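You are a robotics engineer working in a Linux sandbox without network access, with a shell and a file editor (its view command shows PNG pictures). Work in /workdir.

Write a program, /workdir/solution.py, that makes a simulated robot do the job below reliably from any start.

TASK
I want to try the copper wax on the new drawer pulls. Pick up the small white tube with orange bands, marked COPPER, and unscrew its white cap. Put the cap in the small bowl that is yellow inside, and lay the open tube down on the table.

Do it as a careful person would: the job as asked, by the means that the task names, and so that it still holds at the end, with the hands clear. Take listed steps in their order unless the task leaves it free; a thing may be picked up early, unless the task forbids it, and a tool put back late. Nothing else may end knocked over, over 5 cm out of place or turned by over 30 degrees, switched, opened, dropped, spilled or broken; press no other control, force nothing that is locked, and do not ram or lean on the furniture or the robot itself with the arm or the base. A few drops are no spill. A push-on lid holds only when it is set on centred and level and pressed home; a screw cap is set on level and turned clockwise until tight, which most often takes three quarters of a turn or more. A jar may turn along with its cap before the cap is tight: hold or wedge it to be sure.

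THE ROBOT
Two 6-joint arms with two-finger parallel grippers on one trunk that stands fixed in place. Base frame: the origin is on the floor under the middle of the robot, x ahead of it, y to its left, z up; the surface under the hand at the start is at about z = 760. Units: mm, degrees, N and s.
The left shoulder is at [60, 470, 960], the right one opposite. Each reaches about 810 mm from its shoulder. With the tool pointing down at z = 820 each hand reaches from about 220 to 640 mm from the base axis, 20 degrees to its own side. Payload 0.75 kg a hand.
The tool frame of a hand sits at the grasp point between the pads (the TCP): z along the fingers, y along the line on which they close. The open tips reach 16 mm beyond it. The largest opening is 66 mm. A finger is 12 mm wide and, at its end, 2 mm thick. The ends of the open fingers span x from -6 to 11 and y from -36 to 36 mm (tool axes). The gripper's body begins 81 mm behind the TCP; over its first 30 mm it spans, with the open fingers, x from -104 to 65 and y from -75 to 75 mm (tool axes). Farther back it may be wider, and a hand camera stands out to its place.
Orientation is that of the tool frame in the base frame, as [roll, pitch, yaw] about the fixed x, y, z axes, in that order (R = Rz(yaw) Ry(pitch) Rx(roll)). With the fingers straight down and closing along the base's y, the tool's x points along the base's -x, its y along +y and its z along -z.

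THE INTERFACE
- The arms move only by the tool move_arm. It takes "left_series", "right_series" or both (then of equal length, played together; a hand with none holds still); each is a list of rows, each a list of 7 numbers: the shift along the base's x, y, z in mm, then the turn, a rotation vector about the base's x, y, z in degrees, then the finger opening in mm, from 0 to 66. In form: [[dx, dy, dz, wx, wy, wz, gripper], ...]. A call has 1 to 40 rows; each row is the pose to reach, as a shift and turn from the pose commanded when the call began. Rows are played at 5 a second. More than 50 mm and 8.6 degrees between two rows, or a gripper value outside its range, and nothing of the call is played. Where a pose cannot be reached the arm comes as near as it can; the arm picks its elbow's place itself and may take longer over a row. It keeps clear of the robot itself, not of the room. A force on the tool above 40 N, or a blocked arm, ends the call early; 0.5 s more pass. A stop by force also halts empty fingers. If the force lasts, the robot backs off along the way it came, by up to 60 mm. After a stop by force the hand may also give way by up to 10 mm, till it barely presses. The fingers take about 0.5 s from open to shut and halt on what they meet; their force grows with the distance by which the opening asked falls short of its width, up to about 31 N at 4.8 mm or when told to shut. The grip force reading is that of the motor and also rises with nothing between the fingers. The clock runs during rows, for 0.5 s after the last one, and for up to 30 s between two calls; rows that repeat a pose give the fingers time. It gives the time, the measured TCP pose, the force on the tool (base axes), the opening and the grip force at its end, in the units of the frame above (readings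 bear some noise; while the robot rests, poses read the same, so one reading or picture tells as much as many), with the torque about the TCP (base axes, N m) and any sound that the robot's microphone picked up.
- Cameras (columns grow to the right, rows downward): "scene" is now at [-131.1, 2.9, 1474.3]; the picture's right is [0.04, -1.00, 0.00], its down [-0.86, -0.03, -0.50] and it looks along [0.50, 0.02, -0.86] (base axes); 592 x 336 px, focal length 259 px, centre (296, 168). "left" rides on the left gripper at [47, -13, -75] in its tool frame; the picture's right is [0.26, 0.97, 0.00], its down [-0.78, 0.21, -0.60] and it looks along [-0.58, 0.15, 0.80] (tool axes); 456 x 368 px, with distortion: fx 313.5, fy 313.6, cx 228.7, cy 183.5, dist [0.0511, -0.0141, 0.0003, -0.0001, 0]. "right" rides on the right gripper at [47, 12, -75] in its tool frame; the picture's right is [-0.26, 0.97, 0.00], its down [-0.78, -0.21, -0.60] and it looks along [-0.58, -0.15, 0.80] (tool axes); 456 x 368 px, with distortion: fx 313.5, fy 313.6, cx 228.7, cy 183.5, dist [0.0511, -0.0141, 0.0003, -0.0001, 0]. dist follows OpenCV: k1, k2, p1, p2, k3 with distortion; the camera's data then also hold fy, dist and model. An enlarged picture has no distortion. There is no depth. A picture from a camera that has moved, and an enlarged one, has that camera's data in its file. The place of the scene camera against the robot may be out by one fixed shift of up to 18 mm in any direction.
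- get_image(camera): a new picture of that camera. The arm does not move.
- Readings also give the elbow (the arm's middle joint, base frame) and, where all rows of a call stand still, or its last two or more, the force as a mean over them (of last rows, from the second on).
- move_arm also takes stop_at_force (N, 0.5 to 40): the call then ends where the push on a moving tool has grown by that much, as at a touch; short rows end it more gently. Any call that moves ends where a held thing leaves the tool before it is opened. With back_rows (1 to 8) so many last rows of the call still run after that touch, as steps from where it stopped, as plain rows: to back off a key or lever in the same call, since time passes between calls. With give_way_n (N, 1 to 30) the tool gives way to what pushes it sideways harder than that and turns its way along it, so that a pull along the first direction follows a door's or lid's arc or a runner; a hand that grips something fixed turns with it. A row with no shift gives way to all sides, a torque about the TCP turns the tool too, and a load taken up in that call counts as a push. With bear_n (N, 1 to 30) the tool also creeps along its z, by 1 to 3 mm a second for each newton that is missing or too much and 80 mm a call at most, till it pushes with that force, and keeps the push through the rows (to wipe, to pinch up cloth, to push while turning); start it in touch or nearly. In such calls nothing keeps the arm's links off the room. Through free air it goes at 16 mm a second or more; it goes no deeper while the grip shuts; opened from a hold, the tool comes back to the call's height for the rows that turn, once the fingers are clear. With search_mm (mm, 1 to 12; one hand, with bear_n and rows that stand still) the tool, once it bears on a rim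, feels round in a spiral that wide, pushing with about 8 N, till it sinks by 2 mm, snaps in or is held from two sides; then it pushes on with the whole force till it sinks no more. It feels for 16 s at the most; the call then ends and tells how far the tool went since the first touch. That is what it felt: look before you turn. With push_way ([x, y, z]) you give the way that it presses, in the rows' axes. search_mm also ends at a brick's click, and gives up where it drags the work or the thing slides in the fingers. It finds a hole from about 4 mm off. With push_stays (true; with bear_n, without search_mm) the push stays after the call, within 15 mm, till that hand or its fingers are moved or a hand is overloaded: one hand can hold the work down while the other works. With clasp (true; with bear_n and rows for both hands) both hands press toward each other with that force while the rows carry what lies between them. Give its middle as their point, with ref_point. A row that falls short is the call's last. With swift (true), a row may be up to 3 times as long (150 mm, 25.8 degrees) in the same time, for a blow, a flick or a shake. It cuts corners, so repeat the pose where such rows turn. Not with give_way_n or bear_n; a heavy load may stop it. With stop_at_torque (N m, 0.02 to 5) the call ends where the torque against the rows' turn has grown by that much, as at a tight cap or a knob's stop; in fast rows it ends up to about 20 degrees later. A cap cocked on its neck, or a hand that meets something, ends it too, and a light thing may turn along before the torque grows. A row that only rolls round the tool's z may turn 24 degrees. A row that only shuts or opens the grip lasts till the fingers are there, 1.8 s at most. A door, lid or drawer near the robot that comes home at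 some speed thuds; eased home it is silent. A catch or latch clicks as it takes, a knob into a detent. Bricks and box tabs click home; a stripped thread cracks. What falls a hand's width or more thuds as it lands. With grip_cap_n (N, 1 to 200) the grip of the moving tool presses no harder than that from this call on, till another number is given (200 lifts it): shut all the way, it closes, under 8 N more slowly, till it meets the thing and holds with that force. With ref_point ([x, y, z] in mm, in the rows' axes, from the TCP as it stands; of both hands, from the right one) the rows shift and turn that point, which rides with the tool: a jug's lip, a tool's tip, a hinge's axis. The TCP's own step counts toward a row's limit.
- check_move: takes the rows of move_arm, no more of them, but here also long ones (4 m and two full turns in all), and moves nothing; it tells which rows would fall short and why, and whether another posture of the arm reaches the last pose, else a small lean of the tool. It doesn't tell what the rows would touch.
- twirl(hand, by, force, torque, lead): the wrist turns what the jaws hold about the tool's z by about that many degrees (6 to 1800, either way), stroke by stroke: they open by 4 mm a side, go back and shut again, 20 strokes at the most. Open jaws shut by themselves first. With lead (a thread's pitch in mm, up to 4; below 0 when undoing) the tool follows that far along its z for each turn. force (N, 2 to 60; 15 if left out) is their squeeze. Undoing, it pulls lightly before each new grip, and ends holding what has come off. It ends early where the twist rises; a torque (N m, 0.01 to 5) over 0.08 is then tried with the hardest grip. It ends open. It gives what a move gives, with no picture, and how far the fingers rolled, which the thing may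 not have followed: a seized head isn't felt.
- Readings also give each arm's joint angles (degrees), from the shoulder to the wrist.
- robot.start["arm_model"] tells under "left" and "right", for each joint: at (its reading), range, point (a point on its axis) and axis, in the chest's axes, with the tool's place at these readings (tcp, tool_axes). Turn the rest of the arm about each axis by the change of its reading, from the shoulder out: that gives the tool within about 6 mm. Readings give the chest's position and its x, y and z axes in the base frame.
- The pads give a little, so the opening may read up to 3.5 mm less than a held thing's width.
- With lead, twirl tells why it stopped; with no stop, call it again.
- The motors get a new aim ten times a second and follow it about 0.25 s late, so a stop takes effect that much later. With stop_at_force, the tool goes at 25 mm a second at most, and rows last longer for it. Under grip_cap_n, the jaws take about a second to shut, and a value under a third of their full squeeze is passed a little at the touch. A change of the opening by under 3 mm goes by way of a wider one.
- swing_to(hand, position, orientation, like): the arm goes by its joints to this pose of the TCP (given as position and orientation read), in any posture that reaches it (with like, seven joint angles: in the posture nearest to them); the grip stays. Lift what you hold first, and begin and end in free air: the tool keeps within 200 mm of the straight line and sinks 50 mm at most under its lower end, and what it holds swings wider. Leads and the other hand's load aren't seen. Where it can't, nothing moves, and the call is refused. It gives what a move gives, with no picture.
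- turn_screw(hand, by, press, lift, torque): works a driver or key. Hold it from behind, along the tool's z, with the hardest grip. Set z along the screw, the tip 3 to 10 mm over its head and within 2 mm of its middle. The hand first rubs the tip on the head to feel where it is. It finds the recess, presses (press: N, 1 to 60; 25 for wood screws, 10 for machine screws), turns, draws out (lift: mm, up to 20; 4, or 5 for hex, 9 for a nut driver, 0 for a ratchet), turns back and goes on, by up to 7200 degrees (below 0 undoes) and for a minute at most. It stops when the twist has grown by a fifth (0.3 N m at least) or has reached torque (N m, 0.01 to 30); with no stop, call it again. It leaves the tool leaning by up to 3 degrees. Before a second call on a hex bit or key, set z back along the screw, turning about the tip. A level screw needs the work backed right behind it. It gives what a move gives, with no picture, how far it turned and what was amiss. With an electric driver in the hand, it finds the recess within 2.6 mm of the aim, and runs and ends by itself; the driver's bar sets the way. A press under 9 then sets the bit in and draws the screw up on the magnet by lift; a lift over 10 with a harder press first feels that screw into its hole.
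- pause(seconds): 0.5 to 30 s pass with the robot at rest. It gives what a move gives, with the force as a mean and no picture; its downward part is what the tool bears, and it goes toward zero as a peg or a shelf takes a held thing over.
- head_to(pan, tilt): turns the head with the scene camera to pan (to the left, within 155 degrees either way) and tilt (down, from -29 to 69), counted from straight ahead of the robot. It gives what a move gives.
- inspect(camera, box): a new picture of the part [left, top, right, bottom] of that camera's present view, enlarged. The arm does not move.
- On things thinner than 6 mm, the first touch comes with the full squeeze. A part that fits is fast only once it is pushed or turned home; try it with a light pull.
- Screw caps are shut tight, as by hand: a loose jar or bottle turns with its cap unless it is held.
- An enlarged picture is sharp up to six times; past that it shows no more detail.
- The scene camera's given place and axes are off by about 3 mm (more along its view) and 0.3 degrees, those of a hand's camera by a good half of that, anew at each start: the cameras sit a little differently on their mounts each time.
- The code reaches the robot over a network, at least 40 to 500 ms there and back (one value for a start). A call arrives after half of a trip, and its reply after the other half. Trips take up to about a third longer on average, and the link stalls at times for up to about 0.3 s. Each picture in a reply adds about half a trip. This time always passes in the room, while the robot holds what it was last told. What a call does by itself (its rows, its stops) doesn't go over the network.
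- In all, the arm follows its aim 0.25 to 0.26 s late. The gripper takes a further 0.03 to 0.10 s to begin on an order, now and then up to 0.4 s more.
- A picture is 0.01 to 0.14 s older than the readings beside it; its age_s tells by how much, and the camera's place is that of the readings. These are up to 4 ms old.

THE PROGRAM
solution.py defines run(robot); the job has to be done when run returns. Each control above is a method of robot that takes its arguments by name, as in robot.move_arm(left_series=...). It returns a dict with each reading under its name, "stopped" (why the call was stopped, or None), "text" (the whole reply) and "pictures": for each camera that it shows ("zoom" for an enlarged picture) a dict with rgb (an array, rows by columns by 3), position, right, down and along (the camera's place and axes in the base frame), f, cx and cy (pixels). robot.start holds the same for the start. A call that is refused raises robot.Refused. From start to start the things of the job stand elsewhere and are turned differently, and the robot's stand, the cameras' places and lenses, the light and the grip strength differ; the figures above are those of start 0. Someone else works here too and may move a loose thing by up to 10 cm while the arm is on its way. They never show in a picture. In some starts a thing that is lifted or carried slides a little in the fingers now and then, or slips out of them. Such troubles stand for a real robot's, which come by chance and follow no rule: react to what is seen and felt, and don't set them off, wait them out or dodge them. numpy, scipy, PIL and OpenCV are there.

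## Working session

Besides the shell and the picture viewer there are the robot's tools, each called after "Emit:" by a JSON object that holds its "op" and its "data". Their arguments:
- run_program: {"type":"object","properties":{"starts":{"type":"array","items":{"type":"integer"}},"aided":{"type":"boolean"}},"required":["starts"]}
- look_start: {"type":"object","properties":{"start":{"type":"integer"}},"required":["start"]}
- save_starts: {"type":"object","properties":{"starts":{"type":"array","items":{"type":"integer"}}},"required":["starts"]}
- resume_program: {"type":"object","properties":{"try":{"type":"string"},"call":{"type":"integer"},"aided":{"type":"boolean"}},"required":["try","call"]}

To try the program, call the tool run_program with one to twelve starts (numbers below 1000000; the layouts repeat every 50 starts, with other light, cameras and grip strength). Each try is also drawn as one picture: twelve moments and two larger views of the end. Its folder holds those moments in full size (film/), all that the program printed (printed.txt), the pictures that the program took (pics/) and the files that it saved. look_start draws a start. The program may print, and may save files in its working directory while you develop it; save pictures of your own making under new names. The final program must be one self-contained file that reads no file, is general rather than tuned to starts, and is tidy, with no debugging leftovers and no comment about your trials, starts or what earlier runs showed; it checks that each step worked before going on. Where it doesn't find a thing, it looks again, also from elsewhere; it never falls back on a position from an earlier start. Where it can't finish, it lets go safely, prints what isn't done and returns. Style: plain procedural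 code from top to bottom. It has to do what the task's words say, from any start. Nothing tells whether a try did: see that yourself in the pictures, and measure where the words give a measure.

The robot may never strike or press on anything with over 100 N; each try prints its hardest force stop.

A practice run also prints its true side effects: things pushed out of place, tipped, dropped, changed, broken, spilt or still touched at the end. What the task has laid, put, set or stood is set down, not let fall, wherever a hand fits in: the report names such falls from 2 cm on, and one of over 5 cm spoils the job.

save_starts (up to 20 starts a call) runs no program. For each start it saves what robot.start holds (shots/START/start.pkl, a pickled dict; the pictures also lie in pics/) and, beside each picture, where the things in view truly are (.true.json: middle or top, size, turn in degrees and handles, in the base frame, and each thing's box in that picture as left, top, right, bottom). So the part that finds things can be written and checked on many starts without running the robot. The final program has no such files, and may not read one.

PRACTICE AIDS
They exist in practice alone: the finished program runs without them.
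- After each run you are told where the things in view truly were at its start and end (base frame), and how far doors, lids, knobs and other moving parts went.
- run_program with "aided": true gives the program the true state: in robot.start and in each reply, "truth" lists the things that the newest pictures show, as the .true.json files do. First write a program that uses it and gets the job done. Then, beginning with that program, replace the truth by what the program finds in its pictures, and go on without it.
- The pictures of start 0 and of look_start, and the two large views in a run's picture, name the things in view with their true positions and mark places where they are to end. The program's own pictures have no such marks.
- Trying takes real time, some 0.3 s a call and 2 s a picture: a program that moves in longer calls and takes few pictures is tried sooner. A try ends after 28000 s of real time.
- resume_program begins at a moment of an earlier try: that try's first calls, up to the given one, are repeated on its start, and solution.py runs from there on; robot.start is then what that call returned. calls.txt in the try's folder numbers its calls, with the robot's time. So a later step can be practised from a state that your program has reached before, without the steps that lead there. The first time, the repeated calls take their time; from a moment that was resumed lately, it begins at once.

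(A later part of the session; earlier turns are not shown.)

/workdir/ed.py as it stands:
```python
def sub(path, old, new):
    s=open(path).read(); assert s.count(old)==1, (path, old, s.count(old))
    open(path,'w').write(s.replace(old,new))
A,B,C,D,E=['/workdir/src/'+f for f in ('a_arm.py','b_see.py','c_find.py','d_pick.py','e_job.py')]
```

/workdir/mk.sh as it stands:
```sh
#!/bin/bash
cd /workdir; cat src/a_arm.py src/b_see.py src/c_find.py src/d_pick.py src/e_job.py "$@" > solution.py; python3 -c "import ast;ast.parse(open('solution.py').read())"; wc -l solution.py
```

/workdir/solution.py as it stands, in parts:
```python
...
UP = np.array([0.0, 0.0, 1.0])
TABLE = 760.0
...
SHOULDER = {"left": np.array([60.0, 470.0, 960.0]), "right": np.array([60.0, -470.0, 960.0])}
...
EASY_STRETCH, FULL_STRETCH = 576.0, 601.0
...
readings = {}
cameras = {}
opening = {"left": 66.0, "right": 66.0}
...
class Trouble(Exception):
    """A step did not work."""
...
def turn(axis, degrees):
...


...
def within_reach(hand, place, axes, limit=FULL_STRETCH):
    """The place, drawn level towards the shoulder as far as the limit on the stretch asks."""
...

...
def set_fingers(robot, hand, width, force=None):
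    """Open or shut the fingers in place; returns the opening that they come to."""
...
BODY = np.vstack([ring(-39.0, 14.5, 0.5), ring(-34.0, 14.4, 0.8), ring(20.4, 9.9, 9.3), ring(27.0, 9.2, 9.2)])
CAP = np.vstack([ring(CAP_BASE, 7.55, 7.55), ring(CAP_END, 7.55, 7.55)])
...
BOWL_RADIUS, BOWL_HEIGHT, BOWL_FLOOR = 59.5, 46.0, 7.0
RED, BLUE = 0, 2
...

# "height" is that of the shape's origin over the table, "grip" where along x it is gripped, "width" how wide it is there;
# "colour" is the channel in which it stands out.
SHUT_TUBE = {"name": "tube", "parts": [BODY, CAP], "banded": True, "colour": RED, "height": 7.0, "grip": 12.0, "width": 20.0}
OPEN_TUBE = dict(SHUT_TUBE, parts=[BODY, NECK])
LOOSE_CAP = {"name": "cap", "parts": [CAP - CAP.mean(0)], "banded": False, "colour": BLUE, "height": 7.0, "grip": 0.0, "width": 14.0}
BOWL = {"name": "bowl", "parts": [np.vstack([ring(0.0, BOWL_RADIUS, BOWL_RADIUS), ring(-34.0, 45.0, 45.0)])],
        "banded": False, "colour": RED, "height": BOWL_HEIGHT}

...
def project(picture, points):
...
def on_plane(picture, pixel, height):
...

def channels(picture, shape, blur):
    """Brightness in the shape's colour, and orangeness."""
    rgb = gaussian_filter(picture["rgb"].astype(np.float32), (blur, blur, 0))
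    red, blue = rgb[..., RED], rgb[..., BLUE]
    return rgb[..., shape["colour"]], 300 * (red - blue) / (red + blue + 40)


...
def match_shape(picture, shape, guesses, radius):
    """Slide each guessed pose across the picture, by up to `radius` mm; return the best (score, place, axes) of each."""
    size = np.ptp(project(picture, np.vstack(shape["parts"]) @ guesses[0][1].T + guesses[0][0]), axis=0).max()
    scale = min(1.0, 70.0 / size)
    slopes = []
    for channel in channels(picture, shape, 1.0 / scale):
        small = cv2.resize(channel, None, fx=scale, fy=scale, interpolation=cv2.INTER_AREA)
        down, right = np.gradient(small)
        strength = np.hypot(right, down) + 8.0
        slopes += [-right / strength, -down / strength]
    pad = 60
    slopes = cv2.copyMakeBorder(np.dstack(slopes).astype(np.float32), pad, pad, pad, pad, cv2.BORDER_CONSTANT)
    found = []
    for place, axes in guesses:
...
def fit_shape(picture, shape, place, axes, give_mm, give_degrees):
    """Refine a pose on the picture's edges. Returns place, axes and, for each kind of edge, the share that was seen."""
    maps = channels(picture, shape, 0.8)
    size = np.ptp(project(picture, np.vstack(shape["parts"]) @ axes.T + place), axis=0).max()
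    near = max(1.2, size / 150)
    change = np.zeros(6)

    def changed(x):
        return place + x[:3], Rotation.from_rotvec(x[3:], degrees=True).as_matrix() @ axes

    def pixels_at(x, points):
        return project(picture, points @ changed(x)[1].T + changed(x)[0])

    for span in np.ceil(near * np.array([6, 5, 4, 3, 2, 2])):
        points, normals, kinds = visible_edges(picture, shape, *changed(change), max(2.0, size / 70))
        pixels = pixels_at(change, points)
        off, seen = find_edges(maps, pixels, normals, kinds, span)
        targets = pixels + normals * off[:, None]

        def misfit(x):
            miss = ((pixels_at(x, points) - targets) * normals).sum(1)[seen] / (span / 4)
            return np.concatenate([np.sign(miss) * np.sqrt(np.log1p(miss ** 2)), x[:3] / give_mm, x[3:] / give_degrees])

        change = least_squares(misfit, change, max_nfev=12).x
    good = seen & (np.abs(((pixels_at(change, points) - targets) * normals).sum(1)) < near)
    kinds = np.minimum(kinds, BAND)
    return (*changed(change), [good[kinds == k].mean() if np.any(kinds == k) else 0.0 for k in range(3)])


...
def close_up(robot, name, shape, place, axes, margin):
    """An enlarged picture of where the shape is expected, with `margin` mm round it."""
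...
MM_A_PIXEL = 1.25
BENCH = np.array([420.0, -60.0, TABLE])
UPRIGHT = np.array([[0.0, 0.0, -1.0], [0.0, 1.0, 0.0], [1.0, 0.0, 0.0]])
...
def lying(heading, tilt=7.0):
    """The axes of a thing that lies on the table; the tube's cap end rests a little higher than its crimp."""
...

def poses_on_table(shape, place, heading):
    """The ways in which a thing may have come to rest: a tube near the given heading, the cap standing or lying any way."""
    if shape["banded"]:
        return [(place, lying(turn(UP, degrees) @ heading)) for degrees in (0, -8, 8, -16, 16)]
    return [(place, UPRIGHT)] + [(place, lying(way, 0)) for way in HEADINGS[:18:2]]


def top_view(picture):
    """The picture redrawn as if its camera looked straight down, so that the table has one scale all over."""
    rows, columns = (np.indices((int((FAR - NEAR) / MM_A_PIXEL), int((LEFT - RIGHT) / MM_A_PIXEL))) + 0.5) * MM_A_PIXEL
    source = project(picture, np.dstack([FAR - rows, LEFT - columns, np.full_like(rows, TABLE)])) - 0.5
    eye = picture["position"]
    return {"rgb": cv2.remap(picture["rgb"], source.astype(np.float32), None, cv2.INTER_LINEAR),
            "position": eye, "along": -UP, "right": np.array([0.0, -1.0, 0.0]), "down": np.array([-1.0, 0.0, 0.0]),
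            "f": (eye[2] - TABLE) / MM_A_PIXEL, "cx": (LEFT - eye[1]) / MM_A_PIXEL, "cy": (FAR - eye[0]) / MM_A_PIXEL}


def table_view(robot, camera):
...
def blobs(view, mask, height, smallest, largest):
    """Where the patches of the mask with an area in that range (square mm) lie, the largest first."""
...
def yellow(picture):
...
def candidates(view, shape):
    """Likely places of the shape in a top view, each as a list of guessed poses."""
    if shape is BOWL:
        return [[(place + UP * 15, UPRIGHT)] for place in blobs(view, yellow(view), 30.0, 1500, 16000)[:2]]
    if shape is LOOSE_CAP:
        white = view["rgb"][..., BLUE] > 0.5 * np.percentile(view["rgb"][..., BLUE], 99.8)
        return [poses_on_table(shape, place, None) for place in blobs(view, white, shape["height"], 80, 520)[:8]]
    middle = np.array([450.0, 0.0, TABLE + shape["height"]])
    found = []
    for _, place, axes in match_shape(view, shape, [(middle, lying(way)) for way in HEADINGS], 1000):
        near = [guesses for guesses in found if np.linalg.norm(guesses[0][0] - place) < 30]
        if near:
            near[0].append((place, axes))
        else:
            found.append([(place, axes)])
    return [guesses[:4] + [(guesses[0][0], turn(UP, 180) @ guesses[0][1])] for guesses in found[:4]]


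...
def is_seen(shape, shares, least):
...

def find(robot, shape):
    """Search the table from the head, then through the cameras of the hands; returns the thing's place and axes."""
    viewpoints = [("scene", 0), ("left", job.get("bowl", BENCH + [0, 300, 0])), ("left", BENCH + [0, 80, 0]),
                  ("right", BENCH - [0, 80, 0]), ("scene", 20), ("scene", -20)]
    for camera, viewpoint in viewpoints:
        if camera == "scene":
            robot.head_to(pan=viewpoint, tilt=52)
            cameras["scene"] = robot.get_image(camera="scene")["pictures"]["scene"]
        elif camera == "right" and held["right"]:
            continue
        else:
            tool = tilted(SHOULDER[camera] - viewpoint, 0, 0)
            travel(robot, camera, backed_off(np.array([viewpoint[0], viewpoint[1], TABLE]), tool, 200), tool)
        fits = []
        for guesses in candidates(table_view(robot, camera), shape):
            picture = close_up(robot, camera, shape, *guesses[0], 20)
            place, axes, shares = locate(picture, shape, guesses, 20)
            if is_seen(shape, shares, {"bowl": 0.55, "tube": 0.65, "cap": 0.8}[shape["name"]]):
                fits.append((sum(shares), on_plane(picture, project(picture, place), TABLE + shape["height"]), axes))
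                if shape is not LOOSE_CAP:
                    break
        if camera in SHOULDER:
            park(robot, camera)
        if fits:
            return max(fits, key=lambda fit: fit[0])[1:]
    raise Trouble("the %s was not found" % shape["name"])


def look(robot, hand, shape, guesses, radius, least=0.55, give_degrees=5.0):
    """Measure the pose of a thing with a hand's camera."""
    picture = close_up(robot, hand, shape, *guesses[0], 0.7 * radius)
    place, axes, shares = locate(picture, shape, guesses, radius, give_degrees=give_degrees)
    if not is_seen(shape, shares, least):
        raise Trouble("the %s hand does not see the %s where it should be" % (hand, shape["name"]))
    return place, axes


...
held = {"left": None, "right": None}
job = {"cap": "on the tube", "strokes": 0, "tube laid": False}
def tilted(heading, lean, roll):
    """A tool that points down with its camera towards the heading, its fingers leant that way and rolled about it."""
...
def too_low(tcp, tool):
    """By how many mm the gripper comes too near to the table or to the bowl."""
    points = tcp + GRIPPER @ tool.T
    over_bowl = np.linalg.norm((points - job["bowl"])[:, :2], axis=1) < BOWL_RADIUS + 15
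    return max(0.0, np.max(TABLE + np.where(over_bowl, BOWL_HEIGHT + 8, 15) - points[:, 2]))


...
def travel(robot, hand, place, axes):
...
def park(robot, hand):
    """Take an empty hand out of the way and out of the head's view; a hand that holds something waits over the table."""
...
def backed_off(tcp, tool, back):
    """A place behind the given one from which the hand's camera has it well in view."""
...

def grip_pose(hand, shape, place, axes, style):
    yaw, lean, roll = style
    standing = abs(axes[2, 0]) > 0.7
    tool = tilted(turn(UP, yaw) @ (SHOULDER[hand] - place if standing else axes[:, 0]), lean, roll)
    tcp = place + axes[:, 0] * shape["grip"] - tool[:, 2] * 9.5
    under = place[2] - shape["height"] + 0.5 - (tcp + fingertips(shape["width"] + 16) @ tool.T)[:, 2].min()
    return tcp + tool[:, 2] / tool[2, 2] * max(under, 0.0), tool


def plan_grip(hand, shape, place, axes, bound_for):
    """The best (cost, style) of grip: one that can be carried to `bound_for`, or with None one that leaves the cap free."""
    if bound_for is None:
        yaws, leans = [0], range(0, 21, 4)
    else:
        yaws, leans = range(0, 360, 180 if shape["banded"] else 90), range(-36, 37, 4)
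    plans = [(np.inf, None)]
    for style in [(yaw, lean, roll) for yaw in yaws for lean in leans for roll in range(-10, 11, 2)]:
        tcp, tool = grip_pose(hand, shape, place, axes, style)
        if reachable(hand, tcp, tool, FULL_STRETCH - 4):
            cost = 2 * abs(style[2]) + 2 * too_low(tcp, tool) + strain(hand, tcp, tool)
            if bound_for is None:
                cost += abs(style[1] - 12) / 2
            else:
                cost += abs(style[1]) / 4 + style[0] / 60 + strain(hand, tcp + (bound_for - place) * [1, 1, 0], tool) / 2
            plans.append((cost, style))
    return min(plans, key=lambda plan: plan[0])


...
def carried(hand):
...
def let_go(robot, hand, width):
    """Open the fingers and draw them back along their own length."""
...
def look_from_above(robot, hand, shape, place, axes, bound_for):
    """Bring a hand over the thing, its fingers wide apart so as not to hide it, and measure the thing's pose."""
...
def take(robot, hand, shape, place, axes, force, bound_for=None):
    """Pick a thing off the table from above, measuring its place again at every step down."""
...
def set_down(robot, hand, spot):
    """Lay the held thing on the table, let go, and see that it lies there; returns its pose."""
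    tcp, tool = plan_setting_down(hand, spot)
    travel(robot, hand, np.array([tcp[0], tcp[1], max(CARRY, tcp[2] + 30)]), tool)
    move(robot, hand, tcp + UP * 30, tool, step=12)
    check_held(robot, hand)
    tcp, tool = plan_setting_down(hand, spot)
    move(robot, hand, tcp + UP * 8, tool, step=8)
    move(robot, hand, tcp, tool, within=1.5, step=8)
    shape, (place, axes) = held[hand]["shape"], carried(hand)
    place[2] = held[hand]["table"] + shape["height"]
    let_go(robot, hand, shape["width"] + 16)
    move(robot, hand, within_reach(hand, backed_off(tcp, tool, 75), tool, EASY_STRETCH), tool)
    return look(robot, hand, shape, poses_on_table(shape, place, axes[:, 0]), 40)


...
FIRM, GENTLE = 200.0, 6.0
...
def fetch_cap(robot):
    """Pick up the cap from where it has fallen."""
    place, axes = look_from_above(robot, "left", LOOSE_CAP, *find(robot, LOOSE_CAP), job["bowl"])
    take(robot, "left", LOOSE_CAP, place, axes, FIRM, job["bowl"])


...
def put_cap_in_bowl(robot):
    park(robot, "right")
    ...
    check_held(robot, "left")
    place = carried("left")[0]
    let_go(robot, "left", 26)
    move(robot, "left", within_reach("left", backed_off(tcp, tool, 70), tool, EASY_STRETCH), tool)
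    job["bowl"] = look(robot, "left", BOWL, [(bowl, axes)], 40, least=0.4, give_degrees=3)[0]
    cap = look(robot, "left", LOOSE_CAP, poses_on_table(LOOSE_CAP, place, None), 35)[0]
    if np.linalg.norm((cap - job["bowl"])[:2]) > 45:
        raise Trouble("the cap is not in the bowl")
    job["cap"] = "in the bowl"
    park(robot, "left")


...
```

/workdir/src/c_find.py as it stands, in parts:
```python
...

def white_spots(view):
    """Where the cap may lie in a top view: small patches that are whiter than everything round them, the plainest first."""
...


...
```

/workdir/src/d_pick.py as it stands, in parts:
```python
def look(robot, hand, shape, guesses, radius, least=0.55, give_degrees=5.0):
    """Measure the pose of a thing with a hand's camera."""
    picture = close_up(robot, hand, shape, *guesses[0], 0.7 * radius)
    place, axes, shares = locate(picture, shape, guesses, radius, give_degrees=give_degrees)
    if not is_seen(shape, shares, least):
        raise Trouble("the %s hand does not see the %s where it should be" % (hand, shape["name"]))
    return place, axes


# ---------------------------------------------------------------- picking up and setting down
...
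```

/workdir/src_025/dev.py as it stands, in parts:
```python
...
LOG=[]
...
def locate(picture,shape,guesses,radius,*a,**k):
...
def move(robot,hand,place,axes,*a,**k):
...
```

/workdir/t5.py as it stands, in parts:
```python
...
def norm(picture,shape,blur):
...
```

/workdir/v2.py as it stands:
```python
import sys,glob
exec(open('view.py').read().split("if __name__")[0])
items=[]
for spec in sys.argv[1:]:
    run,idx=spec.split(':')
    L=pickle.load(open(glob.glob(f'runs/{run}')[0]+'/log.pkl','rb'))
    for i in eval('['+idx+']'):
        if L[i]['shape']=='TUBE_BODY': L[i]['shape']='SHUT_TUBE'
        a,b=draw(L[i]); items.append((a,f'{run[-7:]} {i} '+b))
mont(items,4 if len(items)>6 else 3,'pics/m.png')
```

```bash
cd /workdir; cat > p3.py <<'EOF'
from ed import *
# shapes
sub(B,'''# "height" is that of the shape's origin over the table, "grip" where along x it is gripped, "width" how wide it is there;
# "colour" is the channel in which it stands out.
SHUT_TUBE = {"name": "tube", "parts": [BODY, CAP], "banded": True, "colour": RED, "height": 7.0, "grip": 12.0, "width": 20.0}''',
'''# "height" is that of the shape's origin over the table, "grip" where along x it is gripped, "width" how wide it is there.
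SHUT_TUBE = {"name": "tube", "parts": [BODY, CAP], "banded": True, "height": 7.0, "grip": 12.0, "width": 20.0}''')
sub(B,'''"banded": False, "colour": BLUE, "height": 7.0, "grip": 0.0, "width": 14.0}''','''"height": 7.0, "grip": 0.0, "width": 18.0}''')
sub(B,'''        "banded": False, "colour": RED, "height": BOWL_HEIGHT}''','''        "banded": False, "height": BOWL_HEIGHT}''')
sub(B,'''def channels(picture, shape, blur):
    """Brightness in the shape's colour, and orangeness."""''','''def channels(picture, blur):
    """Brightness and orangeness."""''')
sub(B,'''    return rgb[..., shape["colour"]], 300''','''    return red, 300''')
sub(B,'channels(picture, shape, 1.0 / scale)','channels(picture, 1.0 / scale)')
sub(B,'channels(picture, shape, 0.8)','channels(picture, 0.8)')
s=open(B).read().rstrip('\n')+'\n'; open(B,'w').write(s)

s=open(C).read()
i=s.index('def poses_on_table'); j=s.index('def top_view')
s=s[:i]+s[j:]
i=s.index('def white_spots'); j=s.index('    middle = np.array([450.0')
s=s[:i]+'''def over_bowl(points, margin):
    return np.linalg.norm((points - job["bowl"])[..., :2], axis=-1) < BOWL_RADIUS + margin


def cap_sightings(view):
    """Likely poses of the loose cap in a top view: small patches that are whiter than all round them, the plainest first."""
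    blue = gaussian_filter(view["rgb"][..., BLUE].astype(np.float32), 0.7)
    radius = np.hypot(*np.indices((29, 29)) - 14) * MM_A_PIXEL
    inside = cv2.erode(cv2.dilate(blue, np.uint8(radius < 3.2)), np.uint8(radius < 7))
    around = cv2.dilate(blue, np.uint8(np.abs(radius - 16) < 1))
    poses = []
    for spot in blobs(view, inside > 1.2 * around + 25, 13.0, 6, 200):
        height = TABLE + BOWL_FLOOR * over_bowl(spot, -10) + LOOSE_CAP["height"]
        place = on_plane(view, project(view, spot), height + 3) - UP * 3
        poses.append((place, lying(SHOULDER["left"] - place, 0)))
    return poses


def candidates(view, shape):
    """Likely places of the bowl or the tube in a top view, each as a list of guessed poses."""
    if shape is BOWL:
        return [[(place + UP * 15, UPRIGHT)] for place in blobs(view, yellow(view), 30.0, 1500, 16000)[:2]]
'''+s[j:]
i=s.index('def find(robot')
s=s[:i]+'''def table_views(robot):
    """Views of the table, one after the other: from the head, through the cameras of the free hands, and from the head again."""
    viewpoints = [("scene", 0), ("left", job.get("bowl", BENCH + [0, 300, 0])), ("left", BENCH + [0, 80, 0]),
                  ("right", BENCH - [0, 80, 0]), ("scene", 20), ("scene", -20)]
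    for camera, viewpoint in viewpoints:
        for hand in SHOULDER:
            if hand != camera:
                park(robot, hand)
        if camera == "scene":
            robot.head_to(pan=viewpoint, tilt=52)
            cameras["scene"] = robot.get_image(camera="scene")["pictures"]["scene"]
        elif held[camera]:
            continue
        else:
            tool = tilted(SHOULDER[camera] - viewpoint, 0, 0)
            opening[camera] = 66
            travel(robot, camera, backed_off(np.array([viewpoint[0], viewpoint[1], TABLE]), tool, 200), tool)
        yield camera, table_view(robot, camera)


def find(robot, shape):
    """Search the table for the bowl or the tube; returns its place and axes."""
    for camera, view in table_views(robot):
        for guesses in candidates(view, shape):
            picture = close_up(robot, camera, shape, *guesses[0], 20)
            place, axes, shares = locate(picture, shape, guesses, 20)
            if is_seen(shape, shares, 0.55 if shape is BOWL else 0.65):
                for hand in SHOULDER:
                    park(robot, hand)
                return on_plane(picture, project(picture, place), TABLE + shape["height"]), axes
    raise Trouble("the %s was not found" % shape["name"])
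'''
open(C,'w').write(s)

sub(D,'''    place, axes, shares = locate(picture, shape, guesses, radius, give_degrees=give_degrees)
    if not is_seen(shape, shares, least):
        raise Trouble("the %s hand does not see the %s where it should be" % (hand, shape["name"]))
    return place, axes
''','''    if shape is LOOSE_CAP:
        for place, axes in cap_sightings(top_view(picture)):
            if np.linalg.norm(place - guesses[0][0]) < radius:
                return place, axes
    else:
        place, axes, shares = locate(picture, shape, guesses, radius, give_degrees=give_degrees)
        if is_seen(shape, shares, least):
            return place, axes
    raise Trouble("the %s hand does not see the %s where it should be" % (hand, shape["name"]))
''')
sub(D,'''    over_bowl = np.linalg.norm((points - job["bowl"])[:, :2], axis=1) < BOWL_RADIUS + 15
    return max(0.0, np.max(TABLE + np.where(over_bowl, BOWL_HEIGHT + 8, 15) - points[:, 2]))''',
'''    return max(0.0, np.max(TABLE + np.where(over_bowl(points, 15), BOWL_HEIGHT + 8, 15) - points[:, 2]))''')
sub(D,'''    standing = abs(axes[2, 0]) > 0.7
    tool = tilted(turn(UP, yaw) @ (SHOULDER[hand] - place if standing else axes[:, 0]), lean, roll)
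''','''    tool = tilted(turn(UP, yaw) @ axes[:, 0], lean, roll)
''')
s=open(D).read()
s=s.replace('def grip_pose(hand, shape,','def grip_pose(shape,').replace('grip_pose(hand, shape,','grip_pose(shape,')
open(D,'w').write(s)
sub(D,'''range(0, 360, 180 if shape["banded"] else 90)''','''range(0, 360, 90 if shape is LOOSE_CAP else 180)''')
sub(D,'''    return look(robot, hand, shape, poses_on_table(shape, place, axes[:, 0]), 40)''',
'''    return look(robot, hand, shape, [(place, lying(turn(UP, degrees) @ axes[:, 0])) for degrees in (0, -8, 8, -16, 16)], 40)''')

sub(E,'''    place, axes = look_from_above(robot, "left", LOOSE_CAP, *find(robot, LOOSE_CAP), job["bowl"])
    take(robot, "left", LOOSE_CAP, place, axes, FIRM, job["bowl"])
''','''    for _, view in table_views(robot):
        for place, axes in cap_sightings(view)[:3]:
            try:
                place, axes = look_from_above(robot, "left", LOOSE_CAP, place, axes, job["bowl"])
            except Trouble as trouble:
                print("Looking on:", trouble)
            else:
                return take(robot, "left", LOOSE_CAP, place, axes, FIRM, job["bowl"])
    raise Trouble("the cap was not found")
''')
sub(E,'''    place = carried("left")[0]
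    let_go(robot, "left", 26)
    move(robot, "left", within_reach("left", backed_off(tcp, tool, 70), tool, EASY_STRETCH), tool)
    job["bowl"] = look(robot, "left", BOWL, [(bowl, axes)], 40, least=0.4, give_degrees=3)[0]
    cap = look(robot, "left", LOOSE_CAP, poses_on_table(LOOSE_CAP, place, None), 35)[0]
    if np.linalg.norm((cap - job["bowl"])[:2]) > 45:
        raise Trouble("the cap is not in the bowl")
''','''    let_go(robot, "left", 26)
    opening["left"] = 66
    move(robot, "left", within_reach("left", backed_off(tcp, tool, 70), tool, EASY_STRETCH), tool)
    job["bowl"] = look(robot, "left", BOWL, [(bowl, axes)], 40, least=0.4, give_degrees=3)[0]
    look(robot, "left", LOOSE_CAP, [(job["bowl"] - UP * 32, UPRIGHT)], 45)
''')
EOF
python3 p3.py
cat >> src/dev.py <<'EOF'
_cs=cap_sightings
def cap_sightings(view):
    out=_cs(view); LOG.append(dict(pic=view,shape=None,spots=[o[0] for o in out],t=readings.get('t'))); print('  capsee',len(LOG)-1,[o[0] for o in out]); return out
EOF
cat > src/t_capdrop.py <<'EOF'

_pc=put_cap_in_bowl
DROPS=[0]
def put_cap_in_bowl(robot):
    if DROPS[0]==0:
        DROPS[0]+=1; print('TEST: dropping the cap')
        set_fingers(robot,'left',30); set_fingers(robot,'left',0)
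    _pc(robot)
EOF
./mk.sh src/dev.py src/t_capdrop.py; python3 -m pyflakes solution.py 2>&1 | head
```

```text
1116 solution.py
python3.13: No module named pyflakes
```

```bash
cd /workdir; python3 - <<'EOF'
from ed import *
sub(D,'''    picture = close_up(robot, hand, shape, *guesses[0], 0.7 * radius)
    if shape is LOOSE_CAP:
        for place, axes in cap_sightings(top_view(picture)):
            if np.linalg.norm(place - guesses[0][0]) < radius:
                return place, axes
    else:
''','''    if shape is LOOSE_CAP:
        for place, axes in cap_sightings(top_view(close_up(robot, hand, shape, *guesses[0], radius + 20))):
            if np.linalg.norm(place - guesses[0][0]) < radius:
                return place, axes
    else:
        picture = close_up(robot, hand, shape, *guesses[0], 0.7 * radius)
''')
EOF
./mk.sh src/dev.py src/t_capdrop.py
```

```text
1116 solution.py
```

Emit:
{"op": "run_program", "data": {"starts": [26,28,31,13]}}

```text
start 26: the program ran to its end; ended at 359 s after 258 calls; force stops 1, the hardest at 40 N; side effects: copper tube is still touched; picture: runs/027_start26/film.png
truly, at the start (base frame, mm): copper wax tube middle [412.0, -23.0, 767.0], turned -135.0 degrees; small bowl middle [453.0, 121.0, 783.0], turned 178.0 degrees; tube cap middle [385.0, 3.0, 772.0], turned -135.0 degrees; pull sleeve middle [627.0, 82.0, 770.0]; wrapped cup pull middle [630.0, 93.0, 772.0], turned -110.0 degrees; cup pull middle [619.0, 218.0, 771.0], turned 10.0 degrees; pull sleeve middle [620.0, -93.0, 770.0]; wrapped cup pull middle [622.0, -104.0, 772.0], turned 100.0 degrees; empty sleeve middle [560.0, -278.0, 761.0]
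truly, at the end (base frame, mm): copper wax tube middle [465.0, -132.0, 838.0], turned -147.0 degrees; small bowl middle [453.0, 121.0, 783.0], turned 178.0 degrees; tube cap middle [408.0, -54.0, 767.0], turned -33.0 degrees; pull sleeve middle [620.0, -93.0, 770.0]; wrapped cup pull middle [622.0, -104.0, 772.0], turned 100.0 degrees; empty sleeve middle [560.0, -278.0, 761.0]; pull sleeve middle [627.0, 82.0, 770.0]; wrapped cup pull middle [630.0, 93.0, 772.0], turned -110.0 degrees; pull sleeve middle [733.0, -250.0, 770.0]; wrapped cup pull middle [744.0, -246.0, 772.0], turned -165.0 degrees; cup pull middle [619.0, 218.0, 771.0], turned 10.0 degrees; machine screw middle [697.0, -431.0, 763.0], turned -20.0 degrees; machine screw middle [710.0, -447.0, 763.0], turned -6.0 degrees; tube cap middle [848.0, -280.0, 772.0], turned -136.0 degrees; machine screw middle [698.0, -464.0, 763.0], turned 8.0 degrees; cup pull middle [686.0, 309.0, 771.0], turned -168.0 degrees
TEST: dropping the cap x1
Trouble: the cap is not in the left hand x1
Trouble: the left hand does not see the cap where it should be x7
While letting go: the right hand was stopped: stopped in row 10 (right hand): the force on the tool passed its limit at  x1
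Not done: the cap is not in the bowl. x1
Not done: the open tube is not known to be laid down. x1

start 28: the program ran to its end; ended at 405 s after 247 calls; force stops 1, the hardest at 40 N; side effects: none; picture: runs/027_start28/film.png
truly, at the start (base frame, mm): copper wax tube middle [512.0, -73.0, 767.0], turned -135.0 degrees; small bowl middle [494.0, 218.0, 783.0], turned 155.0 degrees; empty sleeve middle [660.0, -328.0, 761.0]; pull sleeve middle [719.0, -143.0, 770.0]; wrapped cup pull middle [722.0, -154.0, 772.0], turned 100.0 degrees; pull sleeve middle [727.0, 32.0, 770.0]; wrapped cup pull middle [730.0, 43.0, 772.0], turned -110.0 degrees; cup pull middle [720.0, 168.0, 771.0], turned 10.0 degrees
truly, at the end (base frame, mm): copper wax tube middle [421.0, -60.0, 767.0], turned -138.0 degrees; small bowl middle [494.0, 218.0, 783.0], turned 155.0 degrees; tube cap middle [395.0, -32.0, 772.0], turned -138.0 degrees; pull sleeve middle [719.0, -143.0, 770.0]; wrapped cup pull middle [722.0, -154.0, 772.0], turned 100.0 degrees; pull sleeve middle [727.0, 32.0, 770.0]; wrapped cup pull middle [730.0, 43.0, 772.0], turned -110.0 degrees; empty sleeve middle [660.0, -328.0, 761.0]; cup pull middle [720.0, 168.0, 771.0], turned 10.0 degrees
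Trouble: the right hand was stopped: stopped in row 9 (right hand): the held thing left the tool x1
Trouble: the left hand does not see the tube where it should be x7
While letting go: the right hand was stopped: stopped in row 3 (right hand): the force on the tool passed its limit at 4 x1
Not done: the cap is not unscrewed. x1
Not done: the cap is not in the bowl. x1
Not done: the open tube is not known to be laid down. x1

start 31: the program ran to its end; ended at 531 s after 379 calls; force stops 0; side effects: none; picture: runs/027_start31/film.png
truly, at the start (base frame, mm): copper wax tube middle [512.0, -73.0, 767.0], turned -135.0 degrees; small bowl middle [411.0, 221.0, 783.0], turned 66.0 degrees; cup pull middle [720.0, 168.0, 771.0], turned 10.0 degrees; wrapped cup pull middle [730.0, 43.0, 772.0], turned -110.0 degrees; pull sleeve middle [727.0, 32.0, 770.0]
truly, at the end (base frame, mm): copper wax tube middle [414.0, -65.0, 767.0], turned -139.0 degrees; small bowl middle [410.0, 243.0, 783.0], turned 69.0 degrees; empty sleeve middle [660.0, -328.0, 761.0]
Trouble: the left hand has missed the cap x1
Looking on: the left hand does not see the cap where it should be x1
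Trouble: the left hand does not see the cap where it should be x1
Looking on: the left hand does not see the cap where it should be x1
Trouble: the left hand does not see the cap where it should be x3
TEST: dropping the cap x1
Trouble: the cap is not in the left hand x1
Looking on: the left hand does not see the cap where it should be x1
Trouble: the cap was not found x1
Looking on: the left hand does not see the cap where it should be x3
Trouble: the cap was not found x1
Not done: the cap is not in the bowl. x1
Not done: the open tube is not known to be laid down. x1

start 13: the program ran to its end; ended at 958 s after 525 calls; force stops 0; side effects: none; picture: runs/027_start13/film.png
truly, at the start (base frame, mm): copper wax tube middle [462.0, 27.0, 767.0], turned -135.0 degrees; small bowl middle [522.0, 168.0, 783.0], turned -82.0 degrees; tube cap middle [435.0, 53.0, 772.0], turned -135.0 degrees; empty sleeve middle [610.0, -228.0, 761.0]; pull sleeve middle [670.0, -43.0, 770.0]; wrapped cup pull middle [672.0, -54.0, 772.0], turned 100.0 degrees
truly, at the end (base frame, mm): copper wax tube middle [421.0, -59.0, 767.0], turned -146.0 degrees; small bowl middle [522.0, 168.0, 783.0], turned -82.0 degrees; tube cap middle [455.0, -111.0, 767.0], turned 89.0 degrees; empty sleeve middle [610.0, -228.0, 761.0]; cross screwdriver middle [650.0, -550.0, 775.0], turned -80.0 degrees
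TEST: dropping the cap x1
Trouble: the cap is not in the left hand x1
Looking on: the left hand does not see the cap where it should be x1
Trouble: the cap is not in the left hand x1
Looking on: the left hand does not see the cap where it should be x5
Trouble: the left hand does not see the cap where it should be x1
Looking on: the left hand does not see the cap where it should be x5
Trouble: the cap is not in the left hand x1
Looking on: the left hand does not see the cap where it should be x6
Trouble: the cap was not found x1
Looking on: the left hand does not see the cap where it should be x7
Looking on: the left hand cannot reach the cap x1
Trouble: the cap was not found x1
Looking on: the left hand does not see the cap where it should be x6
Trouble: the cap was not found x1
Looking on: the left hand does not see the cap where it should be x5
Trouble: the cap was not found x1
Not done: the cap is not in the bowl. x1
Not done: the open tube is not known to be laid down. x1
```

```bash
cd /workdir; awk '/TEST/{f=1} f' runs/027_start26/trace.txt | cut -c1-170 | head -42; echo ...; tail -14 runs/027_start26/trace.txt | cut -c1-200
```

```text
TEST: dropping the cap
   !! None ['heard: thud']
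    set_fingers ('left', 30, None, 29.9, 0.1)
    set_fingers ('left', 0, None, 0.0, 25.4)
t=129 right [ 421. -190.  870.] err [ 0.2 -0.3 -1.6] [-0.1  0.1 -0. ] F [14.9, 6.6, -7.9] open 19.5 5.2 calls 1
t=135 left [419. 137. 909.] err [ 0.3 -0.2  1.7] [-0.4 -0.3 -0.2] F [-5.4, 4.4, 1.0] open 0.0 25.1 calls 1
  see 24 BOWL [455.8 126.3 806.5] ax [ -3.  -5. 100.] d [ 2.  22.1  0.5] q [69.  0.  0.] 0.3s
t=138 left [436. 143. 854.] err [-0.   0.2  2.1] [ 0.  -0.3  0.2] F [-8.6, 6.2, -2.2] open 0.0 25.3 calls 2
  see 25 BOWL [453.7 123.9 805.2] ax [ -2.  -5. 100.] d [-2.1 -2.4 -1.3] q [60.  0.  0.] 0.2s
t=142 left [454. 124. 788.] err [1.3 0.3 1.9] [-0.2 -0.1 -0.1] F [-6.8, 5.0, -0.2] open 0.0 25.7 calls 2
Trouble: the cap is not in the left hand
   STOCK t 142.2 off {'left': 'cap', 'right': 'tube'}
    set_fingers ('left', 36, None, 35.9, 0.0)
t=148 left [455. 125. 825.] err [-0.1  0.5 -3.3] [0.3 0.4 0. ] F [0.0, -1.1, -7.4] open 35.9 0.1 calls 1
t=150 left [455. 125. 850.] err [-0.2  0.2 -1.6] [ 0.  -0.1 -0. ] F [1.4, -0.2, -9.0] open 35.9 0.0 calls 1
t=154 left [ 300.  400. 1000.] err [0.6 0.8 1.5] [ 0.1 -0.1  0.2] F [10.1, -4.1, 1.3] open 35.9 0.1 calls 1
  see 28 OPEN_TUBE [ 419.9 -191.4  857. ] ax [-33.  56.  76.] d [-0.1  0.  -0.9] q [76. 92. 98.] 1.1s
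    check_held True right [-13.   -0.7   8.3] [98.8  5.6 14.2] [ -0.4 -92.2  38.8]
  capfit 29 [77.  0. 98.]
  capfit 30 [78. 85. 99.]
    check_cap off
  see 31 BOWL [451.2 103.6 809. ] ax [ -2.   1. 100.] d [ 7.2 -4.2  4. ] q [83.  0.  0.] 0.3s
  capsee 32 [array([409.4, -69. , 767. ]), array([581.1, 180.6, 767. ])]
    plan_grip ('left', 5.9, (0, -20, 0))
t=166 left [374. -14. 847.] err [0.5 0.5 1.2] [0.3 0.2 0.1] F [-7.6, 13.7, 2.8] open 65.9 0.0 calls 1
  capsee 33 [array([405.2, -49.9, 767. ])]
    plan_grip ('left', 4.4, (0, -16, 0))
t=170 left [389. -25. 813.] err [-1.3 -0.5  1.4] [-0.  -0.1 -0.3] F [-3.5, 5.2, -1.4] open 34.0 0.1 calls 2
  capsee 34 []
Trouble: the left hand does not see the cap where it should be
   STOCK t 169.7 off {'left': None, 'right': 'tube'}
    set_fingers ('left', 36, None, 36.0, 0.1)
t=176 left [382. -18. 848.] err [ 0.   0.8 -2.7] [ 0.5  0.3 -0.1] F [12.1, -18.9, -3.9] open 36.0 0.0 calls 1
t=181 left [ 300.  400. 1000.] err [0.4 0.  0.3] [ 0.1 -0.1 -0.1] F [10.7, -5.2, 1.7] open 36.0 0.1 calls 1
  see 37 OPEN_TUBE [ 420.3 -191.7  859.5] ax [-34.  56.  76.] d [ 0.1 -0.2 -0.1] q [75. 90. 99.] 1.1s
    check_held True right [-13.2  -0.7   8.2] [98.8  5.5 14.2] [ -0.4 -92.2  38.8]
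  capfit 38 [77.  0. 97.]
  capfit 39 [78. 89. 98.]
    check_cap off
  see 40 BOWL [451.2 103.6 809. ] ax [ -2.   1. 100.] d [ 7.2 -4.2  4. ] q [83.  0.  0.] 0.2s
  capsee 41 [array([409.5, -68.8, 767. ]), array([581.1, 180.6, 767. ])]
    plan_grip ('left', 5.9, (0, -20, 0))
...
    plan_grip ('left', 4.4, (0, -16, 0))
t=344 left [389. -25. 813.] err [ 0.6 -0.2  0.1] [-0.  -0.1 -0. ] F [-4.9, 8.0, -2.4] open 33.3 0.1 calls 2
  capsee 91 [array([404.9, -50.1, 767. ])]
t=347 left [398. -39. 791.] err [ 0.2 -0.2  0.4] [0.  0.1 0. ] F [-8.0, 12.7, -1.7] open 33.3 0.0 calls 2
  capsee 92 []
Trouble: the left hand does not see the cap where it should be
t=351 right [416. -49. 850.] err [ 46.  -70.7   5.1] [ 3.2  4.1 -3.2] F [9.7, 2.4, 1.3] open 19.1 4.0 calls 1
While letting go: the right hand was stopped: stopped in row 10 (right hand): the force on the tool passed its limit at 40 N (the readings are from after the stop) (hand on the other arm); the command
   !! None ['stops so far: 1, the hardest at 40 N']
t=353 left [418. -21. 850.] err [17.3 16.6 -6.3] [0.5 1.5 5.6] F [1.2, -2.5, -8.4] open 33.3 0.1 calls 1
   !! None ['stops so far: 1, the hardest at 40 N']
t=359 left [ 300.  400. 1000.] err [17.6 15.2 -5.1] [0.6 0.9 5.7] F [11.2, -3.4, 0.0] open 33.3 0.1 calls 1
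Not done: the cap is not in the bowl.
Not done: the open tube is not known to be laid down.
```

```bash
cd /workdir; grep -vE "BOWL|free_spot|plan_grip" runs/027_start28/trace.txt | cut -c1-150 | sed -n 8,75p; echo ...; tail -12 runs/027_start28/trace.txt | cut -c1-200
```

```text
t=31 right [501. -66. 780.] err [2.  1.2 3.1] [ 0.3 -0.3 -0.2] F [-19.1, -17.6, 1.6] open 36.0 0.1 calls 2
  see 5 SHUT_TUBE [510.2 -74.3 767.9] ax [-63.  76.  18.] d [ 0.7 -0.1  0.4] q [ 99. 100. 100.] 0.9s
t=34 right [502. -66. 778.] err [1.3 0.8 2.3] [ 0.2 -0.2 -0.2] F [-20.5, -18.8, 4.9] open 35.4 0.1 calls 1
    set_fingers ('right', 0, 200.0, 20.2, 24.2)
  see 6 SHUT_TUBE [512.  -73.3 767.6] ax [-62.  76.  17.] d [ 1.8  1.  -0.4] q [ 54. 100. 100.] 1.3s
    check_held True right [-12.1  -0.4  12. ] [ 98.5   2.9 -16.9] [  3.3 -99.9   1.7]
t=41 right [502. -66. 850.] err [-0.2 -0.6 -5. ] [-0.3  0.2 -0. ] F [5.1, 4.8, -8.3] open 20.2 24.0 calls 1
  see 7 SHUT_TUBE [509.9 -75.8 833.2] ax [-62.  76.  17.] d [-0.2 -0.3  0.2] q [ 61. 100. 100.] 1.1s
    check_held True right [-12.2  -0.8  11.8] [ 98.5   2.9 -17. ] [  3.3 -99.9   2.1]
t=45 right [413. -49. 850.] err [ 0.6 -2.4 -1.6] [-0.3  0.   0.1] F [16.3, 19.1, -4.6] open 20.2 24.5 calls 1
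t=47 right [413. -49. 811.] err [0.6 0.5 2.5] [ 0.3 -0.2 -0.4] F [-1.1, -2.8, 4.1] open 20.5 23.8 calls 1
  see 8 SHUT_TUBE [421.9 -59.3 801.9] ax [-63.  77.  10.] d [ 0.7 -0.5 -0.1] q [ 70. 100.  97.] 0.8s
    check_held True right [-13.   -0.5  12. ] [ 98.5  -0.3 -17.1] [  0.6 -99.9   5.3]
t=50 right [412. -48. 789.] err [2.  1.2 2.4] [ 0.4 -0.2  0. ] F [4.2, 4.8, 4.5] open 20.5 23.8 calls 1
t=56 right [412. -48. 781.] err [-0.2 -0.2  0.8] [-0.   0.2 -0.5] F [-12.2, -14.9, -1.4] open 20.5 23.6 calls 4
    set_fingers ('right', 36.0, None, 36.3, 0.1)
t=60 right [411. -46. 817.] err [-0.1 -1.3 -4. ] [-0.4  0.5  0.1] F [-1.3, -2.2, -8.6] open 36.3 0.1 calls 1
t=62 right [390. -21. 853.] err [-0.1 -0.4 -1.4] [-0.3  0.2 -0. ] F [-2.6, -4.2, -9.0] open 36.3 0.1 calls 1
  see 9 SHUT_TUBE [414.6 -59.3 765.5] ax [-66.  73.  17.] d [-5.7  0.3 -2.4] q [100. 100. 100.] 0.7s
t=64 right [404. -40. 868.] err [ 0.3  1.6 -1.9] [-0.  -0.3  0. ] F [21.0, 23.3, -1.9] open 66.1 0.0 calls 1
  see 10 SHUT_TUBE [417.1 -58.  770.6] ax [-65.  74.  17.] d [-3.6  1.4  3.6] q [100. 100.  95.] 0.5s
t=68 right [406. -45. 824.] err [0.7 0.2 2.8] [ 0.7 -0.4  0.2] F [9.0, 9.5, -0.3] open 36.1 0.0 calls 2
  see 11 SHUT_TUBE [419.4 -59.5 770.6] ax [-65.  74.  17.] d [ 2.3 -1.5 -0.1] q [100. 100.  94.] 0.6s
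t=73 right [411. -50. 798.] err [-0.4 -0.6 -0.1] [-0.1  0.1 -0.1] F [8.8, 9.6, 0.2] open 36.1 0.0 calls 3
  see 12 SHUT_TUBE [421.1 -60.3 770.1] ax [-64.  75.  17.] d [ 1.7 -0.8 -0.5] q [100. 100.  94.] 0.8s
t=77 right [415. -53. 781.] err [ 0.3 -0.7 -0.4] [-0.1  0.   0.1] F [8.8, 7.9, -0.7] open 36.1 0.0 calls 2
  see 13 SHUT_TUBE [422.2 -61.  770.2] ax [-64.  75.  17.] d [ 1.1 -0.6  0.2] q [100. 100. 100.] 0.8s
t=80 right [416. -53. 780.] err [-0.7 -0.2 -0.1] [0.1 0.1 0.1] F [-13.4, -13.5, 4.1] open 36.1 0.1 calls 1
    set_fingers ('right', 0, 200.0, 20.2, 23.9)
  see 14 SHUT_TUBE [421.9 -61.6 770.3] ax [-64.  75.  17.] d [-0.4 -0.7  0. ] q [ 66. 100. 100.] 1.0s
    check_held True right [-12.1  -0.4   6.9] [99.9  0.5  4.2] [  0.1 -99.6   8.5]
t=85 right [415. -54. 850.] err [  0.3  -0.7 -11.8] [-0.4  0.4 -0.2] F [-5.4, -4.1, 2.8] open 0.0 19.1 calls 1
Trouble: the right hand was stopped: stopped in row 9 (right hand): the held thing left the tool; the commanded pose is now the measured one
   STOCK t 85.4 on the tube {'left': None, 'right': 'tube'}
    set_fingers ('right', 36, None, 35.8, 0.1)
t=93 right [421. -59. 872.] err [ -2.9  -0.8 -14.3] [-0.9  1.2  0. ] F [-2.9, -0.8, -8.0] open 35.8 0.1 calls 1
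t=98 right [ 300. -400. 1000.] err [-1.   0.3 -8.3] [-0.8  0.2 -0.3] F [13.3, 6.0, 3.1] open 35.8 0.0 calls 1
  see 18 SHUT_TUBE [407.7 -68.7 775.7] ax [-70.  70.  13.] d [-6.3  1.9  8.7] q [100. 100.  96.] 1.0s
t=114 right [396. -51. 868.] err [ 2.3 -0.5  3.5] [ 0.1 -0.3 -0.1] F [-15.6, -18.2, 0.1] open 66.0 0.1 calls 1
  see 19 SHUT_TUBE [413.7 -63.1 770.8] ax [-61.  78.  17.] d [-0.4  6.5  3.8] q [100. 100.  94.] 0.9s
t=119 right [403. -50. 825.] err [ 1.5 -0.2 -1.3] [ 0.1 -0.2 -0. ] F [-1.9, -2.8, -0.4] open 36.0 0.1 calls 3
  see 20 SHUT_TUBE [415.7 -64.9 770.3] ax [-60.  78.  17.] d [ 2.  -1.8 -0.5] q [100. 100.  94.] 0.9s
t=127 right [408. -55. 798.] err [ 0.5  0.7 -0.2] [ 0.1 -0.2  0. ] F [7.0, 6.9, -1.1] open 36.0 0.1 calls 5
  see 21 SHUT_TUBE [417.5 -65.8 770.1] ax [-60.  78.  17.] d [ 1.8 -0.9 -0.2] q [100. 100.  95.] 0.8s
t=136 right [411. -58. 781.] err [-1.5 -0.9 -1.5] [-0.2  0.3  0. ] F [-12.6, -13.4, -0.8] open 36.0 0.1 calls 6
  see 22 SHUT_TUBE [418.8 -66.5 769.9] ax [-60.  78.  17.] d [ 1.4 -0.7 -0.2] q [100. 100. 100.] 0.8s
t=140 right [413. -59. 781.] err [-0.   0.2  1.7] [-0.1  0.2  0.2] F [-14.4, -14.3, -0.1] open 36.0 0.1 calls 2
  see 23 SHUT_TUBE [418.6 -65.9 770.1] ax [-60.  78.  17.] d [-0.2  0.6  0.1] q [100. 100. 100.] 0.5s
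t=142 right [413. -58. 779.] err [ 0.4 -0.4  1. ] [ 0.1 -0.2  0. ] F [4.2, 4.6, 5.6] open 36.0 0.0 calls 1
    set_fingers ('right', 0, 200.0, 20.7, 24.1)
  see 24 SHUT_TUBE [417.8 -66.9 769.7] ax [-60.  78.  17.] d [-0.8 -1.1 -0.4] q [ 62. 100. 100.] 1.0s
    check_held True right [-11.5  -0.4   8. ] [99.9  0.4  4. ] [ -0.1 -99.4  10.6]
t=148 right [412. -59. 850.] err [-1.  -1.5 -7.1] [-0.6  0.6  0.1] F [-2.1, -1.7, -9.6] open 20.7 24.3 calls 1
  see 25 SHUT_TUBE [417.1 -68.6 833.1] ax [-60.  78.  17.] d [ 0.3 -0.1  0.4] q [ 62. 100.  98.] 1.1s
    check_held True right [-11.7  -0.2   7.5] [99.9  0.3  4. ] [ -0.1 -99.4  10.8]
  see 26 SHUT_TUBE [417.1 -68.4 834.3] ax [-60.  78.  17.] d [0.1 0.3 1.1] q [ 62. 100. 100.] 1.1s
    check_held True right [-11.3   0.    6.5] [99.9  0.4  4. ] [ -0.1 -99.4  11.3]
t=155 right [421. -59. 870.] err [ 1.4 -0.8 -0.8] [-0.1 -0.5  0.3] F [7.0, 3.3, -1.8] open 20.7 23.4 calls 2
  see 27 SHUT_TUBE [421.3 -59.7 855.6] ax [-33.  47.  81.] d [-1.2  1.1 -0.6] q [ 55. 100. 100.] 0.7s
    check_held True right [-10.9  -0.4   8.1] [99.9  0.2  4.1] [ -0.3 -99.4  11.2]
t=162 left [381.  -3. 910.] err [ 0.9 -1.   0.1] [ 0.2  0.1 -0. ] F [-5.2, 8.1, -3.8] open 36.0 0.0 calls 2
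  see 28 SHUT_TUBE [421.8 -48.9 832.7] ax [-44.  49.  75.] d [  0.5  10.8 -22.9] q [42. 18. 12.] 1.2s
Trouble: the left hand does not see the tube where it should be
   STOCK t 162.4 on the tube {'left': None, 'right': 'tube'}
    set_fingers ('left', 36, None, 36.0, 0.0)
t=170 left [371.  12. 940.] err [-0.5  1.2 -1.6] [ 0.1 -0.   0.1] F [9.8, -14.2, -3.3] open 36.0 0.2 calls 1
t=175 left [ 300.  400. 1000.] err [ 0.5 -1.5  0.8] [-0.1 -0.3 -0.2] F [11.2, -4.3, 1.2] open 36.0 0.1 calls 1
t=179 right [ 421. -190.  870.] err [-0.1 -0.7 -3.9] [-0.2  0.2  0. ] F [17.7, 7.0, -8.4] open 20.7 23.8 calls 1
...
    set_fingers ('right', 36.0, None, 35.8, 0.1)
t=393 right [416. -53. 816.] err [-2.3 -0.4 -6.1] [-0.2  0.5  0.1] F [16.3, 17.8, -6.5] open 35.8 0.0 calls 1
t=395 right [404. -34. 860.] err [ 10.6 -23.9 -28.5] [-3.3  1.7 -1.8] F [3.1, -13.2, -21.4] open 35.8 0.0 calls 1
  see 73 SHUT_TUBE [417.7 -56.2 771.7] ax [-58.  79.  18.] d [-1.4  1.8  1.6] q [80. 46. 92.] 1.1s
t=398 right [415. -58. 850.] err [ -1.5  -4.1 -13.8] [-1.2  1.  -0.3] F [-2.1, -4.8, -15.6] open 35.8 0.1 calls 1
t=399 right [ 300. -400. 1000.] err [ 115.3  330.  -151.8] [ -0.7   7.6 -55.5] F [-8.5, -10.3, 2.8] open 35.8 0.0 calls 1
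While letting go: the right hand was stopped: stopped in row 3 (right hand): the force on the tool passed its limit at 40 N (the readings are from after the stop); the commanded pose is now the measur
   !! None ['stops so far: 1, the hardest at 40 N']
t=404 left [ 300.  400. 1000.] err [ 2.5 -2.2 12. ] [-0.1 -1.4 -0.6] F [10.9, -5.0, 2.5] open 36.0 0.0 calls 1
Not done: the cap is not unscrewed.
Not done: the cap is not in the bowl.
Not done: the open tube is not known to be laid down.
```

```bash
cd /workdir; python3 v2.py 027_start28:27,28,29 027_start26:32,33,34; grep -E "see [0-9]+ SHUT" runs/027_start28/trace.txt | awk '/q \[[0-9 ][0-9]\. +[0-9]+\. +[0-4]?[0-9]\.\]/' | cut -c1-130
```

```text
  see 28 SHUT_TUBE [421.8 -48.9 832.7] ax [-44.  49.  75.] d [  0.5  10.8 -22.9] q [42. 18. 12.] 1.2s
  see 35 SHUT_TUBE [421.1 -50.7 832.9] ax [-42.  50.  76.] d [  1.7   8.9 -24.6] q [45. 21. 12.] 1.9s
  see 42 SHUT_TUBE [417.  -42.  839.6] ax [-44.  49.  75.] d [ -4.1  17.2 -17.3] q [42. 19.  9.] 1.8s
  see 56 SHUT_TUBE [418.4 -50.7 835.6] ax [-39.  52.  76.] d [ -1.2   8.9 -22.3] q [39. 15.  9.] 2.0s
  see 71 SHUT_TUBE [432.8 -51.3 837.3] ax [-57.  48.  67.] d [  7.5   6.8 -23.2] q [40. 33.  0.] 2.0s
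```

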